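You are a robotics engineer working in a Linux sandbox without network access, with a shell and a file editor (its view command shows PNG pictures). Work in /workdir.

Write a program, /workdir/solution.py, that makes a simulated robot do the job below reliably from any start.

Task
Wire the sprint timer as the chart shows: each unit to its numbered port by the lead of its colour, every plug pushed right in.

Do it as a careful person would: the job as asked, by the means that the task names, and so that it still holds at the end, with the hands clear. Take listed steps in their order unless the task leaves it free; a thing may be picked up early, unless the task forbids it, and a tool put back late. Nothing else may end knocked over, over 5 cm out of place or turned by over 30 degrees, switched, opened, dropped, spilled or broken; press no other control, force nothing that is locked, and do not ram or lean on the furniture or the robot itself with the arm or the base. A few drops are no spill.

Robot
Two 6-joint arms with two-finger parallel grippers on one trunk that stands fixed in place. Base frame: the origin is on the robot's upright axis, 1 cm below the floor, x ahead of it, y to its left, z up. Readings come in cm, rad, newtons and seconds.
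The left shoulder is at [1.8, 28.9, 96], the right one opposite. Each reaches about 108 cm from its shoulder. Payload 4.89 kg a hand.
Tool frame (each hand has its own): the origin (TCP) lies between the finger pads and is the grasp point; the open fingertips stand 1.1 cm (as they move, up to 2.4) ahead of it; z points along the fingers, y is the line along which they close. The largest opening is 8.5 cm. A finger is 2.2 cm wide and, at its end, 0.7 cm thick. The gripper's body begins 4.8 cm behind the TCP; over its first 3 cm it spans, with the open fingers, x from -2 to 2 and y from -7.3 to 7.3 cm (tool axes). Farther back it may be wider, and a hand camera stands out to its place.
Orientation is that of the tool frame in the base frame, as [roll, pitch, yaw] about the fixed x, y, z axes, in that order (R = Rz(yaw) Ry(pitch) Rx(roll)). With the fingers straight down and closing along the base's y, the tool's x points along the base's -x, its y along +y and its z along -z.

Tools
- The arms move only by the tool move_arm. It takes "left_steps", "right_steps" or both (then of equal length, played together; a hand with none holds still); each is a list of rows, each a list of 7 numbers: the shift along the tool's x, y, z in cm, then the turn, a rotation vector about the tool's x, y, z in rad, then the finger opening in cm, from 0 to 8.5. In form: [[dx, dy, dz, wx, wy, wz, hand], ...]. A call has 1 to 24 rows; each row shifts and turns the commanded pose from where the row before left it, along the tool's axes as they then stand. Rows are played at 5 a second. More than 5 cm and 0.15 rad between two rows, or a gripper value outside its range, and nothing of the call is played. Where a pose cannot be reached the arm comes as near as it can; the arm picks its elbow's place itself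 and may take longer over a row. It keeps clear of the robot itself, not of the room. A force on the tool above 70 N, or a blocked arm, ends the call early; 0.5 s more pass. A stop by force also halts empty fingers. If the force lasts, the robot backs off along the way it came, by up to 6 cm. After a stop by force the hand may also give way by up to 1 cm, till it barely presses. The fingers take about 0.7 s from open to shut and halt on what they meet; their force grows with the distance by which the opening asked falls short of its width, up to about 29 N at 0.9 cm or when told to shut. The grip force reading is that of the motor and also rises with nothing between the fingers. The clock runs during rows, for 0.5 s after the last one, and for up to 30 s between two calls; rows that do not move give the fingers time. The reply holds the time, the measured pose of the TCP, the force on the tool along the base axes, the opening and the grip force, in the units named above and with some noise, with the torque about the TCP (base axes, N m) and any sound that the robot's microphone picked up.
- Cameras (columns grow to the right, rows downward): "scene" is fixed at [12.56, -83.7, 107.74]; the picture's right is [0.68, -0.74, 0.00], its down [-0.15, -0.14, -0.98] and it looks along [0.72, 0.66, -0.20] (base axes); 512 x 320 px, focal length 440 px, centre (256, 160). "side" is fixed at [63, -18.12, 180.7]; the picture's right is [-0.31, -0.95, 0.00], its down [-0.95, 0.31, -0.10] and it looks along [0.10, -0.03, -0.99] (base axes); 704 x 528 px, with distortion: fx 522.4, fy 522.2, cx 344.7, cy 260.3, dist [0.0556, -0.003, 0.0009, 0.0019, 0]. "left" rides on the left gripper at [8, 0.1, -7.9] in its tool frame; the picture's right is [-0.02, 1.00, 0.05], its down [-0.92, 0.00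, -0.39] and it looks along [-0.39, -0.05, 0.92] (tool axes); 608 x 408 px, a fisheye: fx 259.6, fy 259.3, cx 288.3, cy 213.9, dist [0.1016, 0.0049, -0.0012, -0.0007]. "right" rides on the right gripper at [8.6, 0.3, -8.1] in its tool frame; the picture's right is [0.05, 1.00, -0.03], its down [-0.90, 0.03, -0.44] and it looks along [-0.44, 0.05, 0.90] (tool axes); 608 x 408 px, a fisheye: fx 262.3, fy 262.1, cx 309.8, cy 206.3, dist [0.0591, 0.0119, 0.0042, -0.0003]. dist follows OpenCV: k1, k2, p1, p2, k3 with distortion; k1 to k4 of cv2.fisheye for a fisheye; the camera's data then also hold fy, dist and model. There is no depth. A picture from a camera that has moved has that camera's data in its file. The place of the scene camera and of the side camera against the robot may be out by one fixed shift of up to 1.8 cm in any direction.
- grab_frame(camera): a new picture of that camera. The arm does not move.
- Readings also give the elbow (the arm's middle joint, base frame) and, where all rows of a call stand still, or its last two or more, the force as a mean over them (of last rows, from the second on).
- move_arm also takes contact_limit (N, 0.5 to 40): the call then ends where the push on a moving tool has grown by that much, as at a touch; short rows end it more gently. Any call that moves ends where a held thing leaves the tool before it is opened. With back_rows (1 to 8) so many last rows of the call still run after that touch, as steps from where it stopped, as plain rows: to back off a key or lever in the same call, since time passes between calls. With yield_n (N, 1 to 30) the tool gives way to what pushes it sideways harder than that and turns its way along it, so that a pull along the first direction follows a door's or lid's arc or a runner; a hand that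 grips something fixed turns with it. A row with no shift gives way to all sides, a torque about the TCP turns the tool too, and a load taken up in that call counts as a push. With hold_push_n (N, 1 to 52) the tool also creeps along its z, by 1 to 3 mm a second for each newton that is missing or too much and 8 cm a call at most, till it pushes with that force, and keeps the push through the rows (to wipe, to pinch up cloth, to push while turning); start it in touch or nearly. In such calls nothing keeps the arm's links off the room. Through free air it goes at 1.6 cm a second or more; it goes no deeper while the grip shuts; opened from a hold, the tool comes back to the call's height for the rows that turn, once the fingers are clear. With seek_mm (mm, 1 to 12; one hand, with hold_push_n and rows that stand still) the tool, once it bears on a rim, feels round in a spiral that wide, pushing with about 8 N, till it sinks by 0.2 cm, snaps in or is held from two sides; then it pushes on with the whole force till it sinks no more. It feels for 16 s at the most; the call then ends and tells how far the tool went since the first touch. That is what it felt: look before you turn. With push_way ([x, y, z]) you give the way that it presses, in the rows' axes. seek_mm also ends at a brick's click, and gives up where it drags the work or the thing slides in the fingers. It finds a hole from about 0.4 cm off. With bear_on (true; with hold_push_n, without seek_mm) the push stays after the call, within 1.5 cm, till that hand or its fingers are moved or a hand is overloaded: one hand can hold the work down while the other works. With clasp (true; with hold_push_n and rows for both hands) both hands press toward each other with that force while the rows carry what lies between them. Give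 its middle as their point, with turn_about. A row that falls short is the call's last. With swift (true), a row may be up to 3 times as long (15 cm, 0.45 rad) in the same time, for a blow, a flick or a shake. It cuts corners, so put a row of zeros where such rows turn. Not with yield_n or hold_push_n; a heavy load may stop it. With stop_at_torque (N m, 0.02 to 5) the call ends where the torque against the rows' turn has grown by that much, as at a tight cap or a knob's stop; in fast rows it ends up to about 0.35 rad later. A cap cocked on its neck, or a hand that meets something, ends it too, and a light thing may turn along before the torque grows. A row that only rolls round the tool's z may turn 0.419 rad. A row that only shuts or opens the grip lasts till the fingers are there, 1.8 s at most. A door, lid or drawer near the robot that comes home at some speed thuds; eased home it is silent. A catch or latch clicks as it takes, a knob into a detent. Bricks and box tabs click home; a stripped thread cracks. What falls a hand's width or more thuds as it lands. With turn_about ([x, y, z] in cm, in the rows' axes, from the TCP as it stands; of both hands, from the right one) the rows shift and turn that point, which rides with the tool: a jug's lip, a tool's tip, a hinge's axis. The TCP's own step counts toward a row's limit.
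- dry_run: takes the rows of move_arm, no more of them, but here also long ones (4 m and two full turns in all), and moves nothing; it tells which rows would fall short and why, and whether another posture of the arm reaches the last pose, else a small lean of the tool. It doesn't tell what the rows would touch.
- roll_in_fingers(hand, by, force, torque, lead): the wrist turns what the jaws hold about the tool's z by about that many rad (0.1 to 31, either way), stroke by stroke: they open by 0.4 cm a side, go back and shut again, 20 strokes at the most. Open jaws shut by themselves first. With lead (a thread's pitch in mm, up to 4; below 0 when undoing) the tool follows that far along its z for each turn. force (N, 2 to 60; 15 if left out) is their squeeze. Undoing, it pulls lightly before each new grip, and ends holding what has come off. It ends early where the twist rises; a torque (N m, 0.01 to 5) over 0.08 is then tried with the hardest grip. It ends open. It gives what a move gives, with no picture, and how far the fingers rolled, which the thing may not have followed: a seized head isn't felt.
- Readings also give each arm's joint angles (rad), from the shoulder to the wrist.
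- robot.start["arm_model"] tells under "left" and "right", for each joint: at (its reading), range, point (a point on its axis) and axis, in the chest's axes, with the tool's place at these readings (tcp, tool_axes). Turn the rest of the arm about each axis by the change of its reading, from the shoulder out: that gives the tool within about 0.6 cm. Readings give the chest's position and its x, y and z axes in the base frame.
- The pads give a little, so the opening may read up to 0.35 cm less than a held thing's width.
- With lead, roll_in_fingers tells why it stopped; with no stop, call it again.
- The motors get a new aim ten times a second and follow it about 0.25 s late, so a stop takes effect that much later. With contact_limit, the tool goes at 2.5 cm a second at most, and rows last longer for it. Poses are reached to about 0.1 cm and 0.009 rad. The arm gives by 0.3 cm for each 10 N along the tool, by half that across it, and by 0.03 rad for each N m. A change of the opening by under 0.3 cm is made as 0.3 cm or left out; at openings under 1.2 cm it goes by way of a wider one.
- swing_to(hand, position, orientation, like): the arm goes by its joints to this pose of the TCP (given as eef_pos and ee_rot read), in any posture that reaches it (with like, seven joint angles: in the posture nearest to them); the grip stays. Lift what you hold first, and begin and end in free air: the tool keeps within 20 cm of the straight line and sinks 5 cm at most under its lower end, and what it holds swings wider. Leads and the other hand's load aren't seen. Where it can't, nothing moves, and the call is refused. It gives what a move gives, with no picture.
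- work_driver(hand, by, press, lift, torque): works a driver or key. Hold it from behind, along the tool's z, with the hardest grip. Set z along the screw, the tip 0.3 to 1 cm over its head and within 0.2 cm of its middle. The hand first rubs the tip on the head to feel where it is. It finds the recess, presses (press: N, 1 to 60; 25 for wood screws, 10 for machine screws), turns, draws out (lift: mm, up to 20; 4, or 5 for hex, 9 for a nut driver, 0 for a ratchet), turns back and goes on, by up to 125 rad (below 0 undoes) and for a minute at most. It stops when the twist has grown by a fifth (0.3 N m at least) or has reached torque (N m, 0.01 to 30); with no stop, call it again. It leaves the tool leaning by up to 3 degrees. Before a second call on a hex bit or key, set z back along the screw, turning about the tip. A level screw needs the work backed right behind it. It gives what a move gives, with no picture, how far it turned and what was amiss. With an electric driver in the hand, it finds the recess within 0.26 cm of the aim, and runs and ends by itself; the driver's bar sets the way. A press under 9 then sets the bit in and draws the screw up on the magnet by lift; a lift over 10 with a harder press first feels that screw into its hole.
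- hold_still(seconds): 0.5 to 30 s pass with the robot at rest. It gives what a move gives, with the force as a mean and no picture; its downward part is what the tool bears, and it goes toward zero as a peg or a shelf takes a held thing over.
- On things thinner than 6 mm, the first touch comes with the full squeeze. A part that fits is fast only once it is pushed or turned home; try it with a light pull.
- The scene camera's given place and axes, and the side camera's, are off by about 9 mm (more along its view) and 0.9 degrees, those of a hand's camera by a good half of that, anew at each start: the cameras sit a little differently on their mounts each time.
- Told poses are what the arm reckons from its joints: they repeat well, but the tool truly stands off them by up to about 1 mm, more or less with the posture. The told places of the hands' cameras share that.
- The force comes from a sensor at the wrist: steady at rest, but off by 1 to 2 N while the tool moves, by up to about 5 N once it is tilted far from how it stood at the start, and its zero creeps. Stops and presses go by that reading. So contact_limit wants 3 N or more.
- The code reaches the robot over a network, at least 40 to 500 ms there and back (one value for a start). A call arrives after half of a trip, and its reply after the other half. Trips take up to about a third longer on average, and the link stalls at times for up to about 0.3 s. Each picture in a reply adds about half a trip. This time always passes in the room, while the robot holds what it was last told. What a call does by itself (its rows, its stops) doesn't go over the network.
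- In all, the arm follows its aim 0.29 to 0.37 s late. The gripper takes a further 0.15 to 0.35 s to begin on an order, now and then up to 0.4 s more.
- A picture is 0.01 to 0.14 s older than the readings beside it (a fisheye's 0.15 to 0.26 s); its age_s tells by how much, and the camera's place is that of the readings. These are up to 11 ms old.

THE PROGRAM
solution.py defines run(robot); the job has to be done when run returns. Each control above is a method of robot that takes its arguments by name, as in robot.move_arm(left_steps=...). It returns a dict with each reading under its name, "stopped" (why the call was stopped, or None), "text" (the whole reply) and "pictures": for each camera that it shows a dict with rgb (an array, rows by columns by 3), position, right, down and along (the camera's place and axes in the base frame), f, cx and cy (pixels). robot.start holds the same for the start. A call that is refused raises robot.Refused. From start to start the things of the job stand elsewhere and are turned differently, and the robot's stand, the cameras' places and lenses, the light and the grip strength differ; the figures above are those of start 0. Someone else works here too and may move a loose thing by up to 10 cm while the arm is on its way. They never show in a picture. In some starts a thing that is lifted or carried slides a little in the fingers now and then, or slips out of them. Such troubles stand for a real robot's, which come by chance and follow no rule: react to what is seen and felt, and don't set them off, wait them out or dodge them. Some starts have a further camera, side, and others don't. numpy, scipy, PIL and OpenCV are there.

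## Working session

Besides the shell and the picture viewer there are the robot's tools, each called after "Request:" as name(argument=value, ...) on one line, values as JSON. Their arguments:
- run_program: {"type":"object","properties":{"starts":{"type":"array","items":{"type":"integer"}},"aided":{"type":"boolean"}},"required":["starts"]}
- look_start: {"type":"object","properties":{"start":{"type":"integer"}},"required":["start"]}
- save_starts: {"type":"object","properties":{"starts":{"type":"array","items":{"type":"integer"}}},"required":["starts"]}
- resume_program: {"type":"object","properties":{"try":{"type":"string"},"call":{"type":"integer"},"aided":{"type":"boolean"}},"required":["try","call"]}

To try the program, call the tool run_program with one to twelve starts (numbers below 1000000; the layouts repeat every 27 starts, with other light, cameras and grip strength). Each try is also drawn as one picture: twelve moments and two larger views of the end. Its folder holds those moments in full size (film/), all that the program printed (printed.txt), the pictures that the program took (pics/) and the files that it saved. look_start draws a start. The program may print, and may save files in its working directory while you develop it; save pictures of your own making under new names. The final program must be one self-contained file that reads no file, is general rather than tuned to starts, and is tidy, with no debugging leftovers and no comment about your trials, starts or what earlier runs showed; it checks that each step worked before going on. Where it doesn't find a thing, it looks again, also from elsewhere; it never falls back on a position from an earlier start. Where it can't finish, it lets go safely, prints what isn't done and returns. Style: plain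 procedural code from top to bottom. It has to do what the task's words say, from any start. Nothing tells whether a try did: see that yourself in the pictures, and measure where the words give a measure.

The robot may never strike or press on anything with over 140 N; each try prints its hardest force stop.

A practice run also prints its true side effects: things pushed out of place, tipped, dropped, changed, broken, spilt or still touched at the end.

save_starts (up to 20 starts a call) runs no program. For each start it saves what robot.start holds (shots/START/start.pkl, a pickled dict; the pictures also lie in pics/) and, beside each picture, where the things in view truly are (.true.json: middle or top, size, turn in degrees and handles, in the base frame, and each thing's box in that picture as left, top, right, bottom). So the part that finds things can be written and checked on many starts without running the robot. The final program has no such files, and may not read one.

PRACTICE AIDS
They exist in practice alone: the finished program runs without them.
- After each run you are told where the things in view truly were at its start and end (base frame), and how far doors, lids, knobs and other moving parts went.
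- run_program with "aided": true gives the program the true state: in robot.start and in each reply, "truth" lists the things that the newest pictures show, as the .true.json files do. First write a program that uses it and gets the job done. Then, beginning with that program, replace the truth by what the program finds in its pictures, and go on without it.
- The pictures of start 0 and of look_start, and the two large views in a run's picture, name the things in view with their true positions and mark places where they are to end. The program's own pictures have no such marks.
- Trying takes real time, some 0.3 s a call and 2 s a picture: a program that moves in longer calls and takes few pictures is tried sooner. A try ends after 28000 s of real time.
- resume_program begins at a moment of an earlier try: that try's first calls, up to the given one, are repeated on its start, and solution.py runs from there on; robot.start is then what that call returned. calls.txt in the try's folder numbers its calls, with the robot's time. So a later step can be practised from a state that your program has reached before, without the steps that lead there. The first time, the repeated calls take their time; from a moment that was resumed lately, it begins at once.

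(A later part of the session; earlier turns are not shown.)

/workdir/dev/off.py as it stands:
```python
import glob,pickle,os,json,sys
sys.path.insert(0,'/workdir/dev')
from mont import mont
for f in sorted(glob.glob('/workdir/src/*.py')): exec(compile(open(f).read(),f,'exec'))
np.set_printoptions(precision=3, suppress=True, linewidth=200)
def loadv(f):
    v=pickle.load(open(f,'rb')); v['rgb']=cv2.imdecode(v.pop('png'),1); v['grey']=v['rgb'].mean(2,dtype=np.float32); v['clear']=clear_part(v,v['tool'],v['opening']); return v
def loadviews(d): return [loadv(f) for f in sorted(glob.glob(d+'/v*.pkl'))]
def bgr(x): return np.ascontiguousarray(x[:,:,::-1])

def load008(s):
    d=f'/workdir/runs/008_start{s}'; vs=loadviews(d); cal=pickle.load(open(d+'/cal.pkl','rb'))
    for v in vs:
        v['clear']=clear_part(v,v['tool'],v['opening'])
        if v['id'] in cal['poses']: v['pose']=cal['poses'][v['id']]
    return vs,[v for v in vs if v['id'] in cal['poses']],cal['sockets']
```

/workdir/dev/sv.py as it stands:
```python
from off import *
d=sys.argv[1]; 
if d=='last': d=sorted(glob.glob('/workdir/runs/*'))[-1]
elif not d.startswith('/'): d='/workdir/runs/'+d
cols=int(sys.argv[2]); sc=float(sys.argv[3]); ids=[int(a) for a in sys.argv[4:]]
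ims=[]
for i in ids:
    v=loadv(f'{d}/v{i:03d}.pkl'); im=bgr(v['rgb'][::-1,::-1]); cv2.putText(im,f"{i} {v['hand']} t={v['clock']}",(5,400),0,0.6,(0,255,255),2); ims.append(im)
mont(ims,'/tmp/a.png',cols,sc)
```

Request:
run_program(starts=[27,31,49,3,5,6])

```text
start 27: the program ran to its end; ended at 1338 s after 661 calls; force stops 0; side effects: none; picture: runs/011_start27/film.png
truly, at the start (base frame, cm): green lead middle [62.4, -45.0, 74.9]; green plug middle [62.4, -27.6, 75.3], turned -7.0 degrees; green plug middle [66.5, -28.1, 75.3], turned -7.0 degrees; red lead middle [81.6, 5.3, 75.0]; red plug middle [75.0, -11.2, 75.3], turned 161.0 degrees; red plug middle [78.3, -11.3, 75.3], turned 162.0 degrees; yellow lead middle [72.7, 6.7, 74.9]; yellow plug middle [65.1, -9.0, 75.3], turned 161.0 degrees; yellow plug middle [68.9, -10.3, 75.3], turned 161.0 degrees; white lead middle [78.4, -50.9, 74.9]; white plug middle [78.4, -34.5, 75.3], turned 10.0 degrees; white plug middle [82.3, -33.8, 75.3], turned 11.0 degrees; blue lead middle [84.2, 6.4, 74.9]; blue plug middle [85.5, -10.8, 75.3], turned -174.0 degrees; blue plug middle [89.3, -10.4, 75.3], turned -176.0 degrees; orange lead middle [73.2, -40.4, 74.8]
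truly, at the end (base frame, cm): green lead middle [79.2, -2.5, 76.5]; green plug middle [97.5, 9.1, 78.6], turned -103.0 degrees; green plug middle [90.5, -21.0, 78.6], turned -103.0 degrees; red lead middle [83.5, -17.0, 77.6]; red plug middle [91.6, -16.8, 78.6], turned -102.0 degrees; red plug middle [95.3, -0.2, 78.6], turned -102.0 degrees; yellow lead middle [75.6, -15.1, 76.5]; yellow plug middle [88.5, -29.6, 78.6], turned -103.0 degrees; yellow plug middle [93.2, -9.4, 78.6], turned -103.0 degrees; white lead middle [78.0, -46.2, 75.8]; white plug middle [86.5, -38.2, 78.6], turned -103.0 degrees; white plug middle [85.0, -45.5, 78.6], turned -103.0 degrees; blue lead middle [81.5, -33.1, 77.9]; blue plug middle [87.5, -33.9, 78.6], turned -103.0 degrees; blue plug middle [82.9, -54.7, 78.6], turned -104.0 degrees; orange lead middle [75.4, -42.6, 76.3]
All plugs are home.

start 31: the program ran to its end; ended at 1229 s after 601 calls; force stops 0; side effects: none; picture: runs/011_start31/film.png
truly, at the start (base frame, cm): green lead middle [51.1, -9.7, 71.6]; green plug middle [50.9, 7.3, 74.5], turned -14.0 degrees; green plug middle [54.9, 6.3, 74.5], turned -12.0 degrees; red lead middle [52.8, 46.0, 74.3]; red plug middle [55.6, 28.6, 74.5], turned -166.0 degrees; red plug middle [59.8, 30.1, 74.5], turned -162.0 degrees; yellow lead middle [51.4, 46.9, 74.4]; yellow plug middle [47.5, 30.0, 74.5], turned 173.0 degrees; yellow plug middle [51.5, 29.4, 74.5], turned 174.0 degrees; white lead middle [77.6, -6.5, 74.1]; white plug middle [71.0, 9.6, 74.5], turned 16.0 degrees; white plug middle [74.9, 10.7, 74.5], turned 16.0 degrees; blue lead middle [57.6, 44.4, 74.2]; blue plug middle [66.6, 29.0, 74.5], turned -146.0 degrees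; blue plug middle [69.5, 32.2, 74.5], turned -142.0 degrees; orange lead middle [63.7, -17.6, 74.1]
truly, at the end (base frame, cm): green lead middle [59.1, 37.8, 77.1]; green plug middle [67.9, 56.6, 77.8], turned -81.0 degrees; green plug middle [74.6, 26.4, 77.8], turned -78.0 degrees; red lead middle [65.6, 32.1, 77.4]; red plug middle [73.6, 30.6, 77.8], turned -77.0 degrees; red plug middle [70.0, 47.3, 77.8], turned -77.0 degrees; yellow lead middle [67.3, 26.1, 77.2]; yellow plug middle [76.5, 17.8, 77.8], turned 101.0 degrees; yellow plug middle [72.1, 38.0, 77.8], turned -77.0 degrees; white lead middle [69.9, -5.6, 75.8]; white plug middle [78.4, 9.2, 77.8], turned -77.0 degrees; white plug middle [80.1, 1.9, 77.8], turned -78.0 degrees; blue lead middle [70.3, 9.5, 76.8]; blue plug middle [82.2, -7.4, 77.8], turned -78.0 degrees; blue plug middle [77.5, 13.5, 77.8], turned -77.0 degrees; orange lead middle [66.0, -0.6, 75.3]
All plugs are home.

start 49: the program ran to its end; ended at 1124 s after 567 calls; force stops 0; side effects: none; picture: runs/011_start49/film.png
truly, at the start (base frame, cm): green lead middle [57.0, -32.4, 74.4]; green plug middle [56.1, -15.8, 74.7], turned -17.0 degrees; green plug middle [59.6, -14.6, 74.7], turned 0.0 degrees; red lead middle [70.3, 18.3, 74.2]; red plug middle [67.5, 1.1, 74.7], turned 178.0 degrees; red plug middle [71.5, 0.9, 74.7], turned 178.0 degrees; yellow lead middle [64.8, 27.4, 74.2]; yellow plug middle [59.5, 10.9, 74.7], turned 169.0 degrees; yellow plug middle [63.4, 10.1, 74.7], turned 169.0 degrees; white lead middle [74.7, -32.9, 74.2]; white plug middle [76.3, -15.5, 74.7], turned -12.0 degrees; white plug middle [80.3, -16.4, 74.7], turned -12.0 degrees; blue lead middle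 [83.1, 24.6, 74.2]; blue plug middle [78.4, 7.8, 74.7], turned 171.0 degrees; blue plug middle [82.3, 7.2, 74.7], turned 171.0 degrees; orange lead middle [61.9, -31.3, 74.2]
truly, at the end (base frame, cm): green lead middle [79.0, 7.6, 76.5]; green plug middle [90.1, 27.8, 78.0], turned -99.0 degrees; green plug middle [84.7, -2.6, 78.0], turned 80.0 degrees; red lead middle [70.7, 12.8, 75.4]; red plug middle [85.5, 1.8, 78.0], turned -100.0 degrees; red plug middle [88.4, 18.5, 78.0], turned -100.0 degrees; yellow lead middle [70.1, 1.8, 75.6]; yellow plug middle [86.7, 9.2, 78.0], turned -100.0 degrees; yellow plug middle [83.3, -11.3, 78.0], turned -100.0 degrees; white lead middle [68.6, -29.5, 75.2]; white plug middle [81.8, -19.9, 78.0], turned -100.0 degrees; white plug middle [80.4, -27.3, 78.0], turned -100.0 degrees; blue lead middle [74.7, -15.1, 76.7]; blue plug middle [78.8, -36.6, 78.0], turned -100.0 degrees; blue plug middle [82.5, -15.6, 78.0], turned -100.0 degrees; orange lead middle [65.7, -25.6, 75.1]
All plugs are home.

start 3: the program ran to its end; ended at 1269 s after 660 calls; force stops 0; side effects: none; picture: runs/011_start3/film.png
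truly, at the start (base frame, cm): green lead middle [54.3, -27.1, 74.1]; green plug middle [55.4, -9.7, 74.6], turned -10.0 degrees; green plug middle [59.4, -10.5, 74.6], turned -10.0 degrees; red lead middle [65.4, 27.2, 74.1]; red plug middle [65.7, 9.8, 74.6], turned -172.0 degrees; red plug middle [69.7, 10.3, 74.6], turned -172.0 degrees; yellow lead middle [63.0, 14.7, 74.1]; yellow plug middle [63.7, 0.3, 74.6], turned 151.0 degrees; yellow plug middle [67.2, -1.6, 74.6], turned 151.0 degrees; white lead middle [75.6, -26.0, 74.1]; white plug middle [73.5, -9.4, 74.6], turned 13.0 degrees; white plug middle [77.5, -8.5, 74.6], turned 13.0 degrees; blue lead middle [78.4, 23.2, 74.1]; blue plug middle [76.2, 6.7, 74.6], turned 164.0 degrees; blue plug middle [80.0, 5.6, 74.6], turned 164.0 degrees; orange lead middle [64.8, -36.3, 74.1]
truly, at the end (base frame, cm): green lead middle [68.7, 19.4, 75.4]; green plug middle [84.3, 34.1, 77.8], turned -92.0 degrees; green plug middle [83.1, 3.3, 77.8], turned -92.0 degrees; red lead middle [67.0, 17.3, 75.3]; red plug middle [83.2, 7.7, 77.8], turned -92.0 degrees; red plug middle [83.8, 24.6, 77.8], turned -92.0 degrees; yellow lead middle [71.5, -2.5, 76.1]; yellow plug middle [82.7, -5.5, 77.9], turned -92.0 degrees; yellow plug middle [83.5, 15.1, 77.9], turned -92.0 degrees; white lead middle [65.7, -17.8, 75.1]; white plug middle [82.3, -14.3, 77.8], turned -92.0 degrees; white plug middle [82.1, -21.8, 77.9], turned -92.0 degrees; blue lead middle [71.9, -14.5, 76.2]; blue plug middle [82.6, -9.9, 77.9], turned -92.0 degrees; blue plug middle [81.7, -31.3, 77.8], turned 88.0 degrees; orange lead middle [69.8, -20.9, 75.8]
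All plugs are home.

start 5: the program ran to its end; ended at 1147 s after 540 calls; force stops 0; side effects: none; picture: runs/011_start5/film.png
truly, at the start (base frame, cm): green lead middle [65.6, -18.5, 73.5]; green plug middle [58.8, -2.5, 73.9], turned 16.0 degrees; green plug middle [62.7, -1.3, 73.9], turned 16.0 degrees; red lead middle [63.6, 37.1, 73.5]; red plug middle [63.7, 19.7, 73.9], turned -173.0 degrees; red plug middle [67.7, 20.2, 73.9], turned -173.0 degrees; yellow lead middle [57.3, 33.0, 73.5]; yellow plug middle [54.9, 15.7, 73.9], turned 179.0 degrees; yellow plug middle [58.9, 15.6, 73.9], turned 179.0 degrees; white lead middle [83.0, -25.2, 73.5]; white plug middle [77.7, -9.9, 73.9], turned 31.0 degrees; white plug middle [81.2, -7.8, 73.9], turned 31.0 degrees; blue lead middle [72.6, 37.5, 73.5]; blue plug middle [74.6, 20.2, 73.9], turned -167.0 degrees; blue plug middle [78.5, 21.1, 73.9], turned -167.0 degrees; orange lead middle [79.8, -27.8, 73.5]
truly, at the end (base frame, cm): green lead middle [67.8, 26.6, 75.0]; green plug middle [83.0, 12.3, 77.2], turned -84.0 degrees; green plug middle [79.5, 43.0, 77.2], turned -84.0 degrees; red lead middle [65.1, 24.2, 74.5]; red plug middle [82.4, 16.7, 77.2], turned -84.0 degrees; red plug middle [80.7, 33.6, 77.2], turned -84.0 degrees; yellow lead middle [66.5, 12.5, 74.6]; yellow plug middle [83.9, 3.6, 77.2], turned -84.0 degrees; yellow plug middle [81.6, 24.1, 77.2], turned -84.0 degrees; white lead middle [78.5, -18.0, 75.2]; white plug middle [84.9, -5.2, 77.2], turned -84.0 degrees; white plug middle [85.6, -12.7, 77.2], turned -84.0 degrees; blue lead middle [69.2, -12.4, 74.6]; blue plug middle [86.6, -22.1, 77.2], turned -84.0 degrees; blue plug middle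 [84.4, -0.8, 77.2], turned -84.0 degrees; orange lead middle [76.3, -14.3, 75.2]
All plugs are home.

start 6: the program ran to its end; ended at 123 s after 83 calls; force stops 0; side effects: none; picture: runs/011_start6/film.png
truly, at the start (base frame, cm): green lead middle [60.2, -6.6, 74.1]; green plug middle [57.0, 10.9, 74.5], turned 5.0 degrees; green plug middle [60.3, 10.3, 74.5], turned 1.0 degrees; red lead middle [57.0, 52.6, 74.1]; red plug middle [58.6, 35.2, 74.5], turned -168.0 degrees; red plug middle [62.6, 36.1, 74.5], turned -168.0 degrees; yellow lead middle [48.1, 48.5, 74.1]; yellow plug middle [49.5, 31.2, 74.5], turned -169.0 degrees; yellow plug middle [53.4, 32.0, 74.5], turned -169.0 degrees; white lead middle [79.2, 8.0, 74.1]; white plug middle [72.8, 23.2, 74.5], turned 32.0 degrees; white plug middle [76.2, 25.4, 74.5], turned 32.0 degrees; blue lead middle [65.1, 52.4, 74.1]; blue plug middle [67.8, 35.2, 74.5], turned -165.0 degrees; blue plug middle [71.7, 36.2, 74.5], turned -165.0 degrees; orange lead middle [64.2, 0.4, 74.1]
truly, at the end (base frame, cm): green lead middle [60.2, -6.6, 74.1]; green plug middle [57.0, 10.9, 74.5], turned 5.0 degrees; green plug middle [60.3, 10.3, 74.5], turned 1.0 degrees; red lead middle [57.0, 52.6, 74.1]; red plug middle [58.6, 35.2, 74.5], turned -168.0 degrees; red plug middle [62.6, 36.1, 74.5], turned -168.0 degrees; yellow lead middle [48.1, 48.5, 74.1]; yellow plug middle [49.5, 31.2, 74.5], turned -169.0 degrees; yellow plug middle [53.4, 32.0, 74.5], turned -169.0 degrees; white lead middle [79.2, 8.0, 74.1]; white plug middle [72.8, 23.2, 74.5], turned 32.0 degrees; white plug middle [76.2, 25.4, 74.5], turned 32.0 degrees; blue lead middle [65.1, 52.4, 74.1]; blue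 plug middle [67.8, 35.2, 74.5], turned -165.0 degrees; blue plug middle [71.7, 36.2, 74.5], turned -165.0 degrees; orange lead middle [64.2, 0.4, 74.1]
Not done: everything, as the row of sockets was not found
```

```bash
cd /workdir/dev; cp -r ../src ../old/src011; python lg.py 011 | cut -c1-250; grep "look" ../runs/011_start6/log.txt | wc -l; grep "NO" ../runs/011_start6/log.txt | cut -c1-200; python sv.py 011_start6 4 0.7 1 2 3 4 6 9 10 12
```

```text
== 011_start27
  ok v18:orange(-7,1,90)>6 
v23 orange(-10,3,69)s0.96>0 r shift c12 o2.9 (0,0,0) w0.60 LAY (-10,14,81)
  ok v26:orange(-10,11,81)>0 
v31 blue(-4,18,-72)s1.03>4 r FIRM c2 o-0.3 (0,12,15) EARLY w1.39 LAY (-10,12,-104)
  ok v34:yellow(-24,13,-96)>9 v39:yellow(-28,14,-96)>5 v44:red(-15,14,-96)>10 
v49 red(-18,15,-93)s1.04>8 r shift c13 o-0.7 (0,0,0) d-4 w1.39 LAY (-21,9,-104)
  ok v52:red(-21,8,-102)>8 
v57 white(-5,-8,114)s0.98>3 r shift c12 o-0.3 (0,0,-15) w1.39 LAY (-9,-6,125)
  ok v60:white(-12,-11,132)>3 v65:white(-9,-5,132)>2 
v70 blue(-7,14,-63)s1.04>4 r FIRM c1 o-0.7 (0,12,0) d-4 w1.37 FIT 0.02,0.03,-1,s0.66 FIT 0.02,0.00,0,s0.66 SNAP-11
v75 blue(-4,-6,-54)s0.81>1 r shift c-26 o-3.0 (0,20,22) d-4
v78 blue(-4,-6,-54)s0.83>1 r shift c-24 o-3.0 (0,20,22) d-4
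v81 blue none CORD blue(-6,-3,-54) r shift c18 o0.0 (0,28,22) d-4 CORD blue(-7,-4,-44) r shift c41 o0.0 (0,12,8) d-4 w0.29 NO:pull_cord
v84 blue none CORD blue(-13,8,-82) r shift c19 o0.0 (0,0,0) d-4 CORD blue(-13,8,-62) r shift c17 o0.0 (0,0,0) d-4 w0.36 NO:pull_cord
v87 green(-26,-7,96)s1.05>11 r shift c10 o-0.3 (0,0,0) w1.37 LAY (-24,5,86)
  ok v90:green(-24,5,84)>11 v95:green(-14,0,-30)>7 
v100 blue none CORD blue(-8,1,-49) r shift c36 o0.0 (0,0,8) d-4 CORD blue(-8,-1,-69) r shift c41 o0.0 (0,0,0) d-4 NO:take w0.00
v103 blue none CORD blue(-7,-2,-79) r shift c40 o0.0 (0,0,15) d-4 CORD blue(-7,-4,-59) r shift c43 o0.0 (0,0,8) d-4 w0.19 NO:pull_cord
v106 blue none CORD blue(-10,5,-49) r shift c27 o0.0 (0,0,0) d-4 CORD blue(-11,4,-59) r shift c17 o0.0 (0,0,0) d-4 w0.31 NO:pull_cord
v109 blue none CORD blue(-10,4,-60) r shift c22 o0.0 (0,0,0) d-4 CORD blue(-10,3,-60) r shift c59 o0.0 (0,0,0) d-4 w0.19 NO:pull_cord
v112 blue none CORD blue(-8,-3,-51) r shift c23 o0.0 (0,0,0) d-4 CORD blue(-6,-4,-61) r shift c53 o0.0 (0,0,15) d-4 w0.31 NO:pull_cord
v115 blue(-10,-4,-63)s1.03>1 r FIRM c6 o-0.3 (0,12,0) w1.39 FIT 0.60,0.03,0,s0.65 FIT 0.66,0.00,0,s0.65 NO:enter NO:enter(seek2.97) SNAP-1 
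END [] {'red': 1, 'orange': 1, 'yellow': 0, 'green': 1, 'blue': 10, 'white': 1} 1334.3 cpu 112
== 011_start3
v18 white(-5,-6,105)s0.98>3 r shift c12 o-0.3 (0,0,-15) w1.41 LAY (-10,2,115)
v21 white(-10,-4,90)s0.96>3 r shift c14 o-3.0 (0,0,0) d-4 w0.67 LAY (-16,-7,142)
  ok v24:white(-10,2,114)>2 v29:white(-16,-7,132)>3 
v34 blue(-3,10,-105)s1.03>4 r shift c14 o2.9 (0,0,15) w0.64 LAY (-12,-0,-120)
v37 blue(-8,7,-93)s1.00>4 r FIRM c0 o-0.3 (0,12,0) d-4 w1.41 FIT 0.00,-0.05,-0,s0.65 FIT -0.02,0.00,0,s0.64 SNAP-14
v46 blue(-2,-5,-3)s0.65>1 r shift c-30 o-3.0 (-14,28,15)
v51 blue none CORD blue(-10,1,-71) r shift c15 o0.0 (0,0,0) CORD blue(-9,-1,-51) r shift c13 o0.0 (0,0,0) d-4 w0.00
v58 blue(-2,-5,0)s0.65>1 r shift c-29 o-3.0 (-14,28,22)
v65 blue none CORD blue(-3,-0,-16) r shift c12 o0.0 (0,12,0) CORD blue(-5,-4,-66) r shift c15 o0.0 (0,12,15) d-4 w0.00
  ok v68:green(-28,-8,81)>11 v73:green(-17,-6,-54)>7 
v78 red(-14,14,-81)s1.03>10 l shift c14 o-3.0 (0,0,0) d-4 w0.67 LAY (-22,12,-123)
  ok v81:red(-24,10,-120)>10 
v86 red(-18,15,-102)s0.96>8 l shift c21 o0.1 (0,0,0) d-4 w1.41 LAY (-24,5,-113)
v89 red(-24,5,-108)s1.04>8 l FIRM c0 o-0.3 (0,12,0) w1.36 FIT -0.02,-0.05,1,s0.92 NO:enter NO:enter(seek1.1) SNAP-22
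  ok v94:yellow(-15,2,-114)>9 v99:yellow(-19,4,-120)>5 v104:orange(-18,-16,75)>0 
v109 orange(-13,-16,84)s0.93>6 r FIRM c0 o-0.3 (0,12,0) d-4 w1.41 FIT 0.60,-0.00,-1,s0.71 FIT 0.60,0.00,0,s0.70 SNAP-21
v114 blue none CORD blue(-10,4,-61) l shift c15 o0.0 (0,0,0) d-4 CORD blue(-9,4,-56) l shift c17 o0.0 (0,0,0) d-4 w0.24
v117 blue(-11,-7,81)s0.81>1 r shift c13 o3.6 (0,0,0) d5 w0.64 LAY (-15,9,97)
v120 blue(-14,4,114)s1.04>1 r FIRM c0 o-0.3 (0,12,0) w1.41 FIT 0.08,0.08,-6,s0.86 SNAP-18 
END [] {'red': 2, 'orange': 0, 'yellow': 0, 'green': 0, 'blue': 7, 'white': 2} 1265.9 cpu 97
== 011_start31
  ok v20:green(-28,-8,66)>11 v25:green(-21,-8,-90)>7 v30:orange(-14,-17,72)>0 v35:orange(-18,-16,72)>6 
v40 blue(-5,14,-66)s1.01>4 l FIRM c2 o-0.3 (0,12,15) EARLY w1.36 LAY (-10,4,-98)
v43 blue(-7,11,-69)s1.04>4 l FIRM c0 o-0.3 (0,12,0) EARLY w1.40 LAY (-16,1,-109) NO:lay_down
v46 red(-19,9,-111)s1.02>10 l shift c14 o-3.0 (0,0,0) d-4 w0.68 LAY (-22,6,-121) NO:lay_down
v49 red(-23,5,-123)s1.00>10 l FIRM c0 o-0.3 (0,12,0) w1.40 NO:see_held LAY (-24,-2,-111)
v52 red(-16,5,-111)s1.00>10 l FIRM c0 o-0.3 (0,12,0) w1.40 NO:see_held LAY (-22,-6,-115)
v55 red(-24,-4,-78)s0.95>10 l shift c12 o2.9 (0,0,0) d5 w0.65 LAY (-15,-17,-63)
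  ok v58:red(-18,-13,-57)>10 v63:red(-27,-2,-54)>8 
v68 white(-4,-9,93)s1.01>2 l shift c13 o-0.3 (0,0,-22) NO:take w1.33 LAY (-13,-13,157)
  ok v71:white(-8,-7,33)>3 v76:white(-8,-15,-78)>2 v81:blue(-16,-4,-105)>1 v86:blue(-14,-16,-93)>4 
v91 yellow(-28,8,-180)s1.01>9 l FIRM c0 o-0.3 (0,12,0) w1.40 FIT 0.04,0.07,-1,s0.87 NO:enter NO:enter(seek1.17) SNAP-17
v96 yellow(-23,20,174)s1.01>5 r FIRM c0 o-0.3 (0,12,0) w1.40 FIT -0.02,-0.00,0,s0.81 SNAP-12 g-0.64s0.9 w1.40 w0.78 
END [] {'red': 4, 'orange': 0, 'yellow': 0, 'green': 0, 'blue': 2, 'white': 1} 1226.4 cpu 72
== 011_start49
  ok v18:orange(-14,-8,81)>0 v23:orange(-18,-9,87)>6 v28:green(-28,-2,120)>11 v33:green(-26,7,156)>7 
v38 white(-3,-9,87)s1.04>2 r shift c15 o-0.3 (0,0,-27) w1.33 LAY (-10,-9,131)
  ok v41:white(-7,-9,87)>3 
v46 white(-13,-5,66)s0.93>2 r shift c23 o-3.0 (0,0,0) d-4 NO:take w0.00
v49 white(-13,-5,81)s0.95>2 r shift c20 o-3.0 (0,0,0) d-4 w0.67 LAY (-16,-1,101)
  ok v52:white(-16,2,102)>2 
v57 blue(-5,16,-90)s1.03>4 r FIRM c6 o-0.7 (14,12,15) d-4 w1.33 FIT 0.00,-0.17,-4,s0.60 FIT -0.26,0.00,0,s0.46 NO:enter NO:enter(seek0.29)(lost)
  ok v62:blue(-5,-7,-27)>4 
v67 blue(-11,12,-48)s1.06>1 r shift c22 o4.3 (0,0,0) d5 NO:take w0.00
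v70 blue(-11,12,-54)s1.05>1 r shift c37 o-3.0 (0,0,0) d-4 w0.32 LAY (-14,5,-81) NO:lay_down NO:set_down
v73 blue(-13,1,-63)s1.05>1 r shift c24 o2.9 (0,0,0) d5 w0.64 LAY (-10,-11,-71)
  ok v76:blue(-11,-8,-72)>1 v81:red(-15,0,-93)>10 v86:red(-17,9,-84)>8 v91:yellow(-28,16,-90)>9 
v96 yellow(-23,14,-129)s1.05>5 r FIRM c0 o-0.3 (0,12,0) w1.39 FIT 0.00,-0.03,-0,s0.91 SNAP-12 g0.00s0.6 
END [] {'red': 0, 'orange': 0, 'yellow': 0, 'green': 0, 'blue': 4, 'white': 3} 1120.6 cpu 61
== 011_start5
  ok v18:blue(-4,16,-84)>4 
v23 blue(-13,11,-81)s1.02>1 r FIRM c0 o0.1 (0,12,0) w1.39 FIT -0.02,-0.00,1,s0.64 FIT 0.00,0.00,0,s0.63 SNAP-10
  ok v28:red(-15,17,-90)>10 v33:red(-19,18,-93)>8 v38:yellow(-24,13,-99)>9 v43:yellow(-28,13,-93)>5 
v48 green(-22,-6,102)s0.92>11 l shift c13 o4.3 (0,0,0) d5 w0.65 LAY (-18,12,84)
  ok v51:green(-18,8,84)>11 
v56 green(-23,-9,-150)s1.03>7 l shift c14 o3.6 (0,0,0) d5 w0.59 LAY (-27,3,144)
  ok v59:green(-25,-2,33)>7 
v64 orange(-15,-16,114)s0.86>0 r shift c14 o3.6 (0,0,0) d5 w1.63 LAY (-21,-2,114)
v67 orange(-18,-5,120)s0.95>0 r shift c28 o-3.0 (0,0,0) d-4 NO:take w0.71 LAY (-22,-2,127)
v70 orange(-24,1,132)s1.04>0 r FIRM c0 o-0.3 (0,12,0) w1.36 FIT 0.00,0.02,-5,s0.70 FIT -0.02,0.00,0,s0.62 NO:enter NO:enter(seek0.99) SNAP-23
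  ok v75:orange(-20,-5,102)>6 
v80 white(-4,-14,117)s1.00>3 r shift c13 o2.9 (0,0,-15) w0.59 LAY (-11,-9,132) NO:lay_down
v83 white(-3,-14,108)s1.01>3 r shift c15 o0.1 (0,-15,-22) w1.39 LAY (-17,-3,132)
v86 white(-7,-10,105)s1.03>3 r FIRM c2 o-0.3 (0,12,-15) d-4 w1.39 FIT -0.12,-0.03,1,s0.61 FIT -0.16,0.00,0,s0.61 SNAP-13
v91 white(-17,-6,120)s1.01>2 r FIRM c0 o-0.3 (0,12,0) w1.36 FIT -0.02,-0.05,0,s0.61 FIT -0.08,0.00,0,s0.60 NO:enter NO:enter(seek0.81) SNAP-18 
END [] {'red': 0, 'orange': 2, 'yellow': 0, 'green': 2, 'blue': 0, 'white': 2} 1142.7 cpu 56
== 011_start6
END ['everything, as the row of sockets was not found'] {'red': 0, 'orange': 0, 'yellow': 0, 'green': 0, 'blue': 0, 'white': 0} 117.6 cpu 5
26
```

View /tmp/a.png

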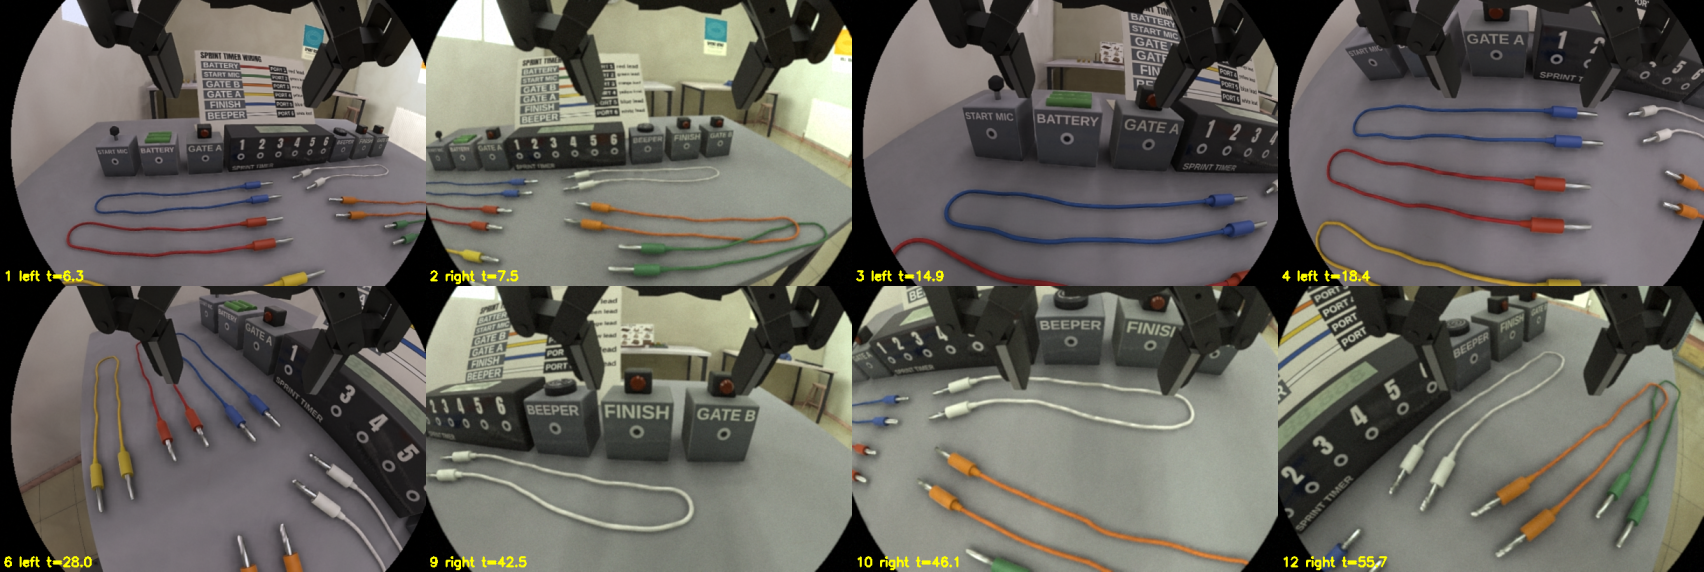

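```bash
cd /workdir && ls && wc -l src/*.py dev/debug.py && cat src/00_head.py src/10_camera.py src/20_arm.py
```

```text
build.sh
dev
old
pics
runs
shots
solution.py
src
start0
   53 src/00_head.py
  118 src/10_camera.py
  173 src/20_arm.py
  189 src/30_survey.py
  102 src/40_chart.py
  191 src/50_plugs.py
  247 src/60_grip.py
  251 src/70_wire.py
   55 dev/debug.py
 1379 total
"""Wire the sprint timer as its chart shows."""
import functools
import itertools

import cv2
import numpy as np
from scipy import ndimage
from scipy.optimize import least_squares, linear_sum_assignment
from scipy.spatial.distance import cdist
from scipy.spatial.transform import Rotation

HANDS = ("left", "right")
SIDE = {"left": 1, "right": -1}
OTHER = {"left": "right", "right": "left"}
X, Y, Z = np.eye(3)
DEG = np.pi / 180

HUES = {"red": 0, "orange": 21, "yellow": 47, "green": 125, "blue": -137, "white": None}
LEADS = len(HUES)
SOCKET_HEIGHT = 4.0
ROW_HEIGHT, ROW_TOP, ROW_END = 8.5, 12.5, 41.5
RING_RADII = (0.4, 0.8)
TABLE_EDGE = -32.0
CORD_LENGTH = 56.0

ROW, BAR = 40, 120

# A plug, along its axis from the middle of its barrel, in cm.
BARREL_END, BEVEL, BARREL_RADIUS = 1.5, 1.39, 0.73
PIN_END, PIN_RADIUS = 4.5, 0.32
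SLEEVE_END, CORD_RADIUS = -2.5, 0.25
CELL = 0.1

FINGERTIP = 2.42
WIDE_OPEN = 8.5
TRAVEL_HEIGHT = 15.5
CARRY_HEIGHT = 10.0
PARKING = np.array([-20.0, 52.0, 30.0])
SURVEY_POSES = ((-6, 28, 12, 0, 35), (-10, 18, 10, 0, 0), (-12, 14, 12, -55, 10),
                (-12, 8, 12, 55, 10), (-6, 6, 12, 0, 35), (-12, 2, 15, 0, 50))
CHART_POSES = ((4, 0, 25, 0, 60), (2, 7, 27, -12, 55), (-2, 3, 24, -5, 65), (6, 10, 28, -20, 50))
OVERVIEW_POSES = ((-14, 19, 25, 0), (-16, 26, 27, 0), (-20, 15, 24, 10))
BARREL_GRIPS = (-0.3, -0.7, 0.1)
OTHER_GRIPS = (2.9, 3.6, 4.3, -3.0)
SEATING_GRIPS = (-0.9, -2.8)
GRIP_TILTS = (12, 20, 28, 0, -15)
GRIP_LEANS = (0, 8, -8, 15, -15, 22, -22, 27, -27)
GRIP_TURNS = (0, 8, -8, 14, -14)
GRIP_OPENING = 3.0
PULL_LIMIT, PUSH_LIMIT = 8.0, 50.0
ARM_GIVE = 0.025
HOME_GAP = 0.16
PATIENCE, ROUNDS = 5, 3


# ---------------------------------------------------------------- geometry and cameras

def frame(rotation, position):
    pose = np.eye(4)
    pose[:3, :3] = rotation
    pose[:3, 3] = position
    return pose


def shifted(pose, shift):
    return frame(pose[:3, :3], pose[:3, 3] + shift)


def apply(pose, points):
    return np.asarray(points, float) @ pose[:3, :3].T + pose[:3, 3]


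def unit(vector):
    return np.asarray(vector, float) / (np.linalg.norm(vector, axis=-1, keepdims=True) + 1e-12)


def wrap(angle):
    return (angle + np.pi) % (2 * np.pi) - np.pi


def flat(angle):
    return np.array([np.cos(angle), np.sin(angle), 0.0])


def project(view, points):
    """Pixels of points in a hand camera's fisheye picture."""
    x, y, z = np.moveaxis((points - view["pose"][:3, 3]) @ view["pose"][:3, :3], -1, 0)
    radius = np.hypot(x, y) + 1e-9
    angle = np.arctan2(radius, z)
    scale = angle * np.polyval([*view["dist"][3::-1], 1.0], angle * angle) / radius
    return np.stack([view["f"] * x * scale + view["cx"], view["fy"] * y * scale + view["cy"]], -1)


def rays(view, pixels):
    pixels = np.asarray(pixels, float)
    x = (pixels[..., 0] - view["cx"]) / view["f"]
    y = (pixels[..., 1] - view["cy"]) / view["fy"]
    radius = np.hypot(x, y) + 1e-9
    angles = np.linspace(0, 1.5, 600)
    angle = np.interp(radius, angles * np.polyval([*view["dist"][3::-1], 1.0], angles ** 2), angles)
    local = np.stack([x / radius * np.sin(angle), y / radius * np.sin(angle), np.cos(angle)], -1)
    return local @ view["pose"][:3, :3].T


def on_plane(view, pixels, point, normal):
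    ways = rays(view, pixels)
    eye = view["pose"][:3, 3]
    return eye + ways * (np.dot(point - eye, normal) / (ways @ normal))[..., None]


def grid(corner, column_step, row_step, columns, rows):
    across, down = np.meshgrid(np.arange(columns), np.arange(rows))
    return corner + across[..., None] * np.asarray(column_step) + down[..., None] * np.asarray(row_step)


def sample(view, layer, points):
    """The values that a layer of the picture has at a two-dimensional array of points."""
    pixels = project(view, points).astype(np.float32)
    return cv2.remap(view[layer], pixels[..., 0], pixels[..., 1], cv2.INTER_LINEAR)


def make_view(picture, hand):
    axes = np.array([picture["right"], picture["down"], picture["along"]], float).T
    told = frame(Rotation.from_matrix(axes).as_matrix(), picture["position"])
    rgb = np.ascontiguousarray(picture["rgb"])
    view = {key: picture[key] for key in ("f", "fy", "cx", "cy", "dist")}
    view.update(hand=hand, told=told, pose=told, rgb=rgb, grey=rgb.mean(2, dtype=np.float32))
    return view


def gripper_boxes(opening):
    """The corners of boxes, in the tool frame, that together hold the gripper and its camera."""
    half, tip = opening / 2, np.interp(opening, (3.0, 5.0, 8.5), (FINGERTIP, 2.1, 1.1))
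    boxes = [((-1.1, 1.1), (half, half + 0.7), (tip - 0.7, tip)),
             ((-1.1, 1.1), (half, half + 1.3), (tip - 3.8, tip - 0.7)),
             ((-1.4, 1.4), (half, half + 2.2), (tip - 5.0, tip - 3.8)),
             ((-2.0, 2.0), (half, half + 4.0), (tip - 7.0, tip - 5.0)),
             ((-2.0, 2.0), (0.0, 7.3), (-9.0, tip - 7.0)),
             ((-5.5, 4.0), (0.0, 4.5), (-20.0, -8.5)),
             ((4.0, 9.8), (0.0, 2.5), (-12.5, -8.5))]
    corners = np.array([list(itertools.product(*box)) for box in boxes])
    return np.concatenate([corners, corners * [1, -1, 1]])


def clear_part(view, tool, opening):
    """One where the picture shows the room, zero on the gripper and outside the lens's circle."""
    hidden = np.zeros(view["grey"].shape, np.uint8)
    for corners in gripper_boxes(opening):
        if corners[:, 2].max() > -8:
            cv2.fillConvexPoly(hidden, cv2.convexHull(project(view, apply(tool, corners)).astype(np.int32)), 1)
    rows, columns = np.indices(hidden.shape)
    hidden[np.hypot(columns - view["cx"], rows - view["cy"]) > 1.12 * view["f"]] = 1
    return 1 - cv2.dilate(hidden, np.ones((9, 9), np.uint8)).astype(np.float32)


def tint(rgb, ground):
    """How much redder and how much greener colours are than a neutral ground."""
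    ratio = rgb / (ground + np.float32(1))
    return ratio[..., 0] - ratio[..., 1:].mean(-1), 0.866 * (ratio[..., 1] - ratio[..., 2])


def peaks(score, least, size):
    """Local maxima of a score map as (column, row, score), best first, to a part of a cell."""
    top = (score >= cv2.dilate(score, np.ones((size, size), np.uint8))) & (score > least)
    top[[0, -1], :] = top[:, [0, -1]] = False
    found = []
    for row, column in zip(*np.nonzero(top)):
        offsets = [0.5 * (a - c) / min(a - 2 * b + c, -1e-9)
                   for a, b, c in (score[row, column - 1:column + 2], score[row - 1:row + 2, column])]
        found.append((column + offsets[0], row + offsets[1], score[row, column]))
    return sorted(found, key=lambda peak: -peak[2])


# ---------------------------------------------------------------- arms

def hand_pose(position, heading, tilt=0.0, lean=0.0):
    """Fingers down with the camera behind them, tilted forward and leaned about the heading."""
    turn = Rotation.from_euler("ZXY", [heading, lean, -tilt]).as_matrix()
    return frame(turn @ np.diag([-1.0, 1.0, -1.0]), position)


def hand_angles(pose):
    heading, lean, back = Rotation.from_matrix(pose[:3, :3] @ np.diag([-1.0, 1.0, -1.0])).as_euler("ZXY")
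    return np.array([heading, -back, lean])


def reading(job, hand, name):
    return np.array(job["reply"][f"{hand}_{name}"], float)


def measured(job, hand):
    turn = Rotation.from_euler("xyz", reading(job, hand, "ee_rot")).as_matrix()
    return job["to_bench"][hand] @ frame(turn, reading(job, hand, "eef_pos"))


def force(job, hand):
    return job["to_bench"][hand][:3, :3] @ reading(job, hand, "ft_force")


def forward(job, hand, joints):
    """The tool's pose at these joint angles, with each joint's place and axis."""
    model = job["robot"].start["arm_model"][hand]
    points, axes = np.array(model["point"]), np.array(model["axis"])
    turns = Rotation.from_rotvec(axes * (joints - model["at"])[:, None]).as_matrix()
    rotation, origin = np.eye(3), np.array(job["robot"].start["chest position"], float)
    for index, turn in enumerate(turns):
        place = origin + rotation @ points[index]
        axes[index] = rotation @ axes[index]
        rotation = rotation @ turn
        origin = place - rotation @ points[index]
        points[index] = place
    return frame(rotation @ np.array(model["tool_axes"]).T, origin + rotation @ model["tcp"]), points, axes


def solve_arm(job, hand, pose):
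    """Joint angles that reach the pose in the arm's first posture, well off its limits, or None."""
    model = job["robot"].start["arm_model"][hand]
    low, high = np.array(model["range"]).T
    low, high = low + [0.1, 0.1, 0, 0.25, 0.1, 0.1, -9], high - [0.1, 0.1, 0, 0.25, 0.1, 0.1, -9]
    joints = np.array(model["at"], float)
    pose = np.linalg.solve(job["to_bench"][hand], pose)
    for _ in range(30):
        now, points, axes = forward(job, hand, joints)
        error = np.r_[(pose[:3, 3] - now[:3, 3]) / 30,
                      Rotation.from_matrix(pose[:3, :3] @ now[:3, :3].T).as_rotvec()]
        if np.abs(error).max() < 0.002:
            joints[6] = wrap(joints[6])
            return joints if abs(joints[6]) < model["range"][6][1] - 0.04 else None
        slopes = np.r_[np.cross(axes, now[:3, 3] - points).T / 30, axes.T]
        step = slopes.T @ np.linalg.solve(slopes @ slopes.T + 1e-3 * np.eye(6), error)
        joints = np.clip(joints + step * min(1.0, 0.6 / np.abs(step).max()), low, high)
    return None


def rows_through(pose, goals, opening, step):
    rows = []
    for goal in goals:
        turn = Rotation.from_matrix(pose[:3, :3].T @ goal[:3, :3]).as_rotvec()
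        shift = goal[:3, 3] - pose[:3, 3]
        count = int(np.ceil(max(0.5, np.linalg.norm(shift) / step, np.linalg.norm(turn) / 0.145)))
        for index in range(count):
            axes = pose[:3, :3] @ Rotation.from_rotvec(turn * index / count).as_matrix()
            rows.append([float(value) for value in (*(axes.T @ shift / count), *(turn / count), opening)])
        pose = goal
    return rows


def miss(job, hand, pose):
    """How far the tool stands from a pose, in cm, a turn counting as the way of a point 12 cm out."""
    error = np.linalg.solve(pose, measured(job, hand))
    return max(np.linalg.norm(error[:3, 3]), 12 * Rotation.from_matrix(error[:3, :3]).magnitude())


def move(job, hand, *goals, step=4.5, pressing=False, **options):
    """Go straight through the goals. True if the hand was not stopped and came near the last."""
    rows = rows_through(job["aim"][hand], goals, job["opening"][hand], step)
    for first in range(0, len(rows), 24):
        job["reply"] = job["robot"].move_arm(**{f"{hand}_steps": rows[first:first + 24]}, **options)
        job["snaps"] += "heard: snap" in job["reply"]["text"]
        if job["reply"]["stopped"]:
            job["aim"][hand] = measured(job, hand)
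            return False
    off = 0.0 if pressing else miss(job, hand, goals[-1])
    job["aim"][hand] = goals[-1] if off < 0.3 else measured(job, hand)
    return off < 1.2


def settle(job, hand, pose):
    """Take out what is left of the way to a pose in free air."""
    for _ in range(2):
        if miss(job, hand, pose) > 0.12:
            job["aim"][hand] = measured(job, hand)
            move(job, hand, pose, step=0.5)


def rest(job):
    job["reply"] = job["robot"].hold_still(seconds=0.5)


def grip(job, hand, opening):
    job["opening"][hand] = opening
    move(job, hand, job["aim"][hand], pressing=True)
    return float(reading(job, hand, "grip_width"))


def raised(pose, height):
    return shifted(pose, max(0.0, height - pose[2, 3]) * Z)


def within_reach(job, hand, pose):
    """The pose, drawn toward the robot as far as is needed for the arm to reach it."""
    inward = unit((job["to_bench"][hand][:3, 3] - pose[:3, 3]) * [1, 1, 0])
    for distance in (0, 3, 6, 10, 14):
        if solve_arm(job, hand, shifted(pose, distance * inward)) is not None:
            return shifted(pose, distance * inward)
    return pose


def way_over(job, hand, goal, height, lateness=1):
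    """Poses that rise to a height, cross there and sink to the goal, turning the way the wrist can."""
    start = job["aim"][hand]
    first, last = hand_angles(start), hand_angles(goal)
    joints = solve_arm(job, hand, goal)
    swing = 0.0
    if joints is not None:
        upright = np.array(job["robot"].start["arm_model"][hand]["axis"])[:, 2]
        swing = (upright * (joints - reading(job, hand, "joint angles")))[[0, 6]].sum()
    last[0] = first[0] + swing + wrap(last[0] - first[0] - swing)
    up, over = (raised(pose, height)[:3, 3] for pose in (start, goal))
    count = int(max(np.linalg.norm(over - up) / 4.4, np.linalg.norm(last - first) / 0.135)) + 2
    way = [hand_pose(up + part * (over - up), *(first + part ** lateness * (last - first)))
           for part in np.linspace(0, 1, count)]
    return [within_reach(job, hand, pose) for pose in way] + [goal]


def travel(job, hand, goal, **options):
    return move(job, hand, *way_over(job, hand, goal, TRAVEL_HEIGHT), **options)


def look(job, hand):
    """A picture from a hand at rest, placed by that camera's calibrated mount."""
    rest(job)
    view = make_view(job["robot"].grab_frame(camera=hand)["pictures"][hand], hand)
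    view["pose"] = job["to_bench"][hand] @ view["told"] @ job["mount"][hand]
    view["tool"] = measured(job, hand)
    view["opening"] = float(reading(job, hand, "grip_width"))
    view["clear"] = clear_part(view, view["tool"], view["opening"])
    return view


def begin(robot):
    job = {"robot": robot, "reply": robot.start, "palette": {}, "plugged": {}, "home": set(), "grips": [], "snaps": 0}
    job["setbacks"] = dict.fromkeys(HUES, 0)
    job["to_bench"] = {hand: np.eye(4) for hand in HANDS}
    job["aim"] = {hand: measured(job, hand) for hand in HANDS}
    job["opening"] = {hand: WIDE_OPEN for hand in HANDS}
    job["mount"] = {hand: np.eye(4) for hand in HANDS}
    return job


def change_frame(job, hand, origin):
    """Reckon this hand's poses from now on in the frame that has this pose."""
    job["to_bench"][hand] = np.linalg.solve(origin, job["to_bench"][hand])
    job["aim"][hand] = np.linalg.solve(origin, job["aim"][hand])
```

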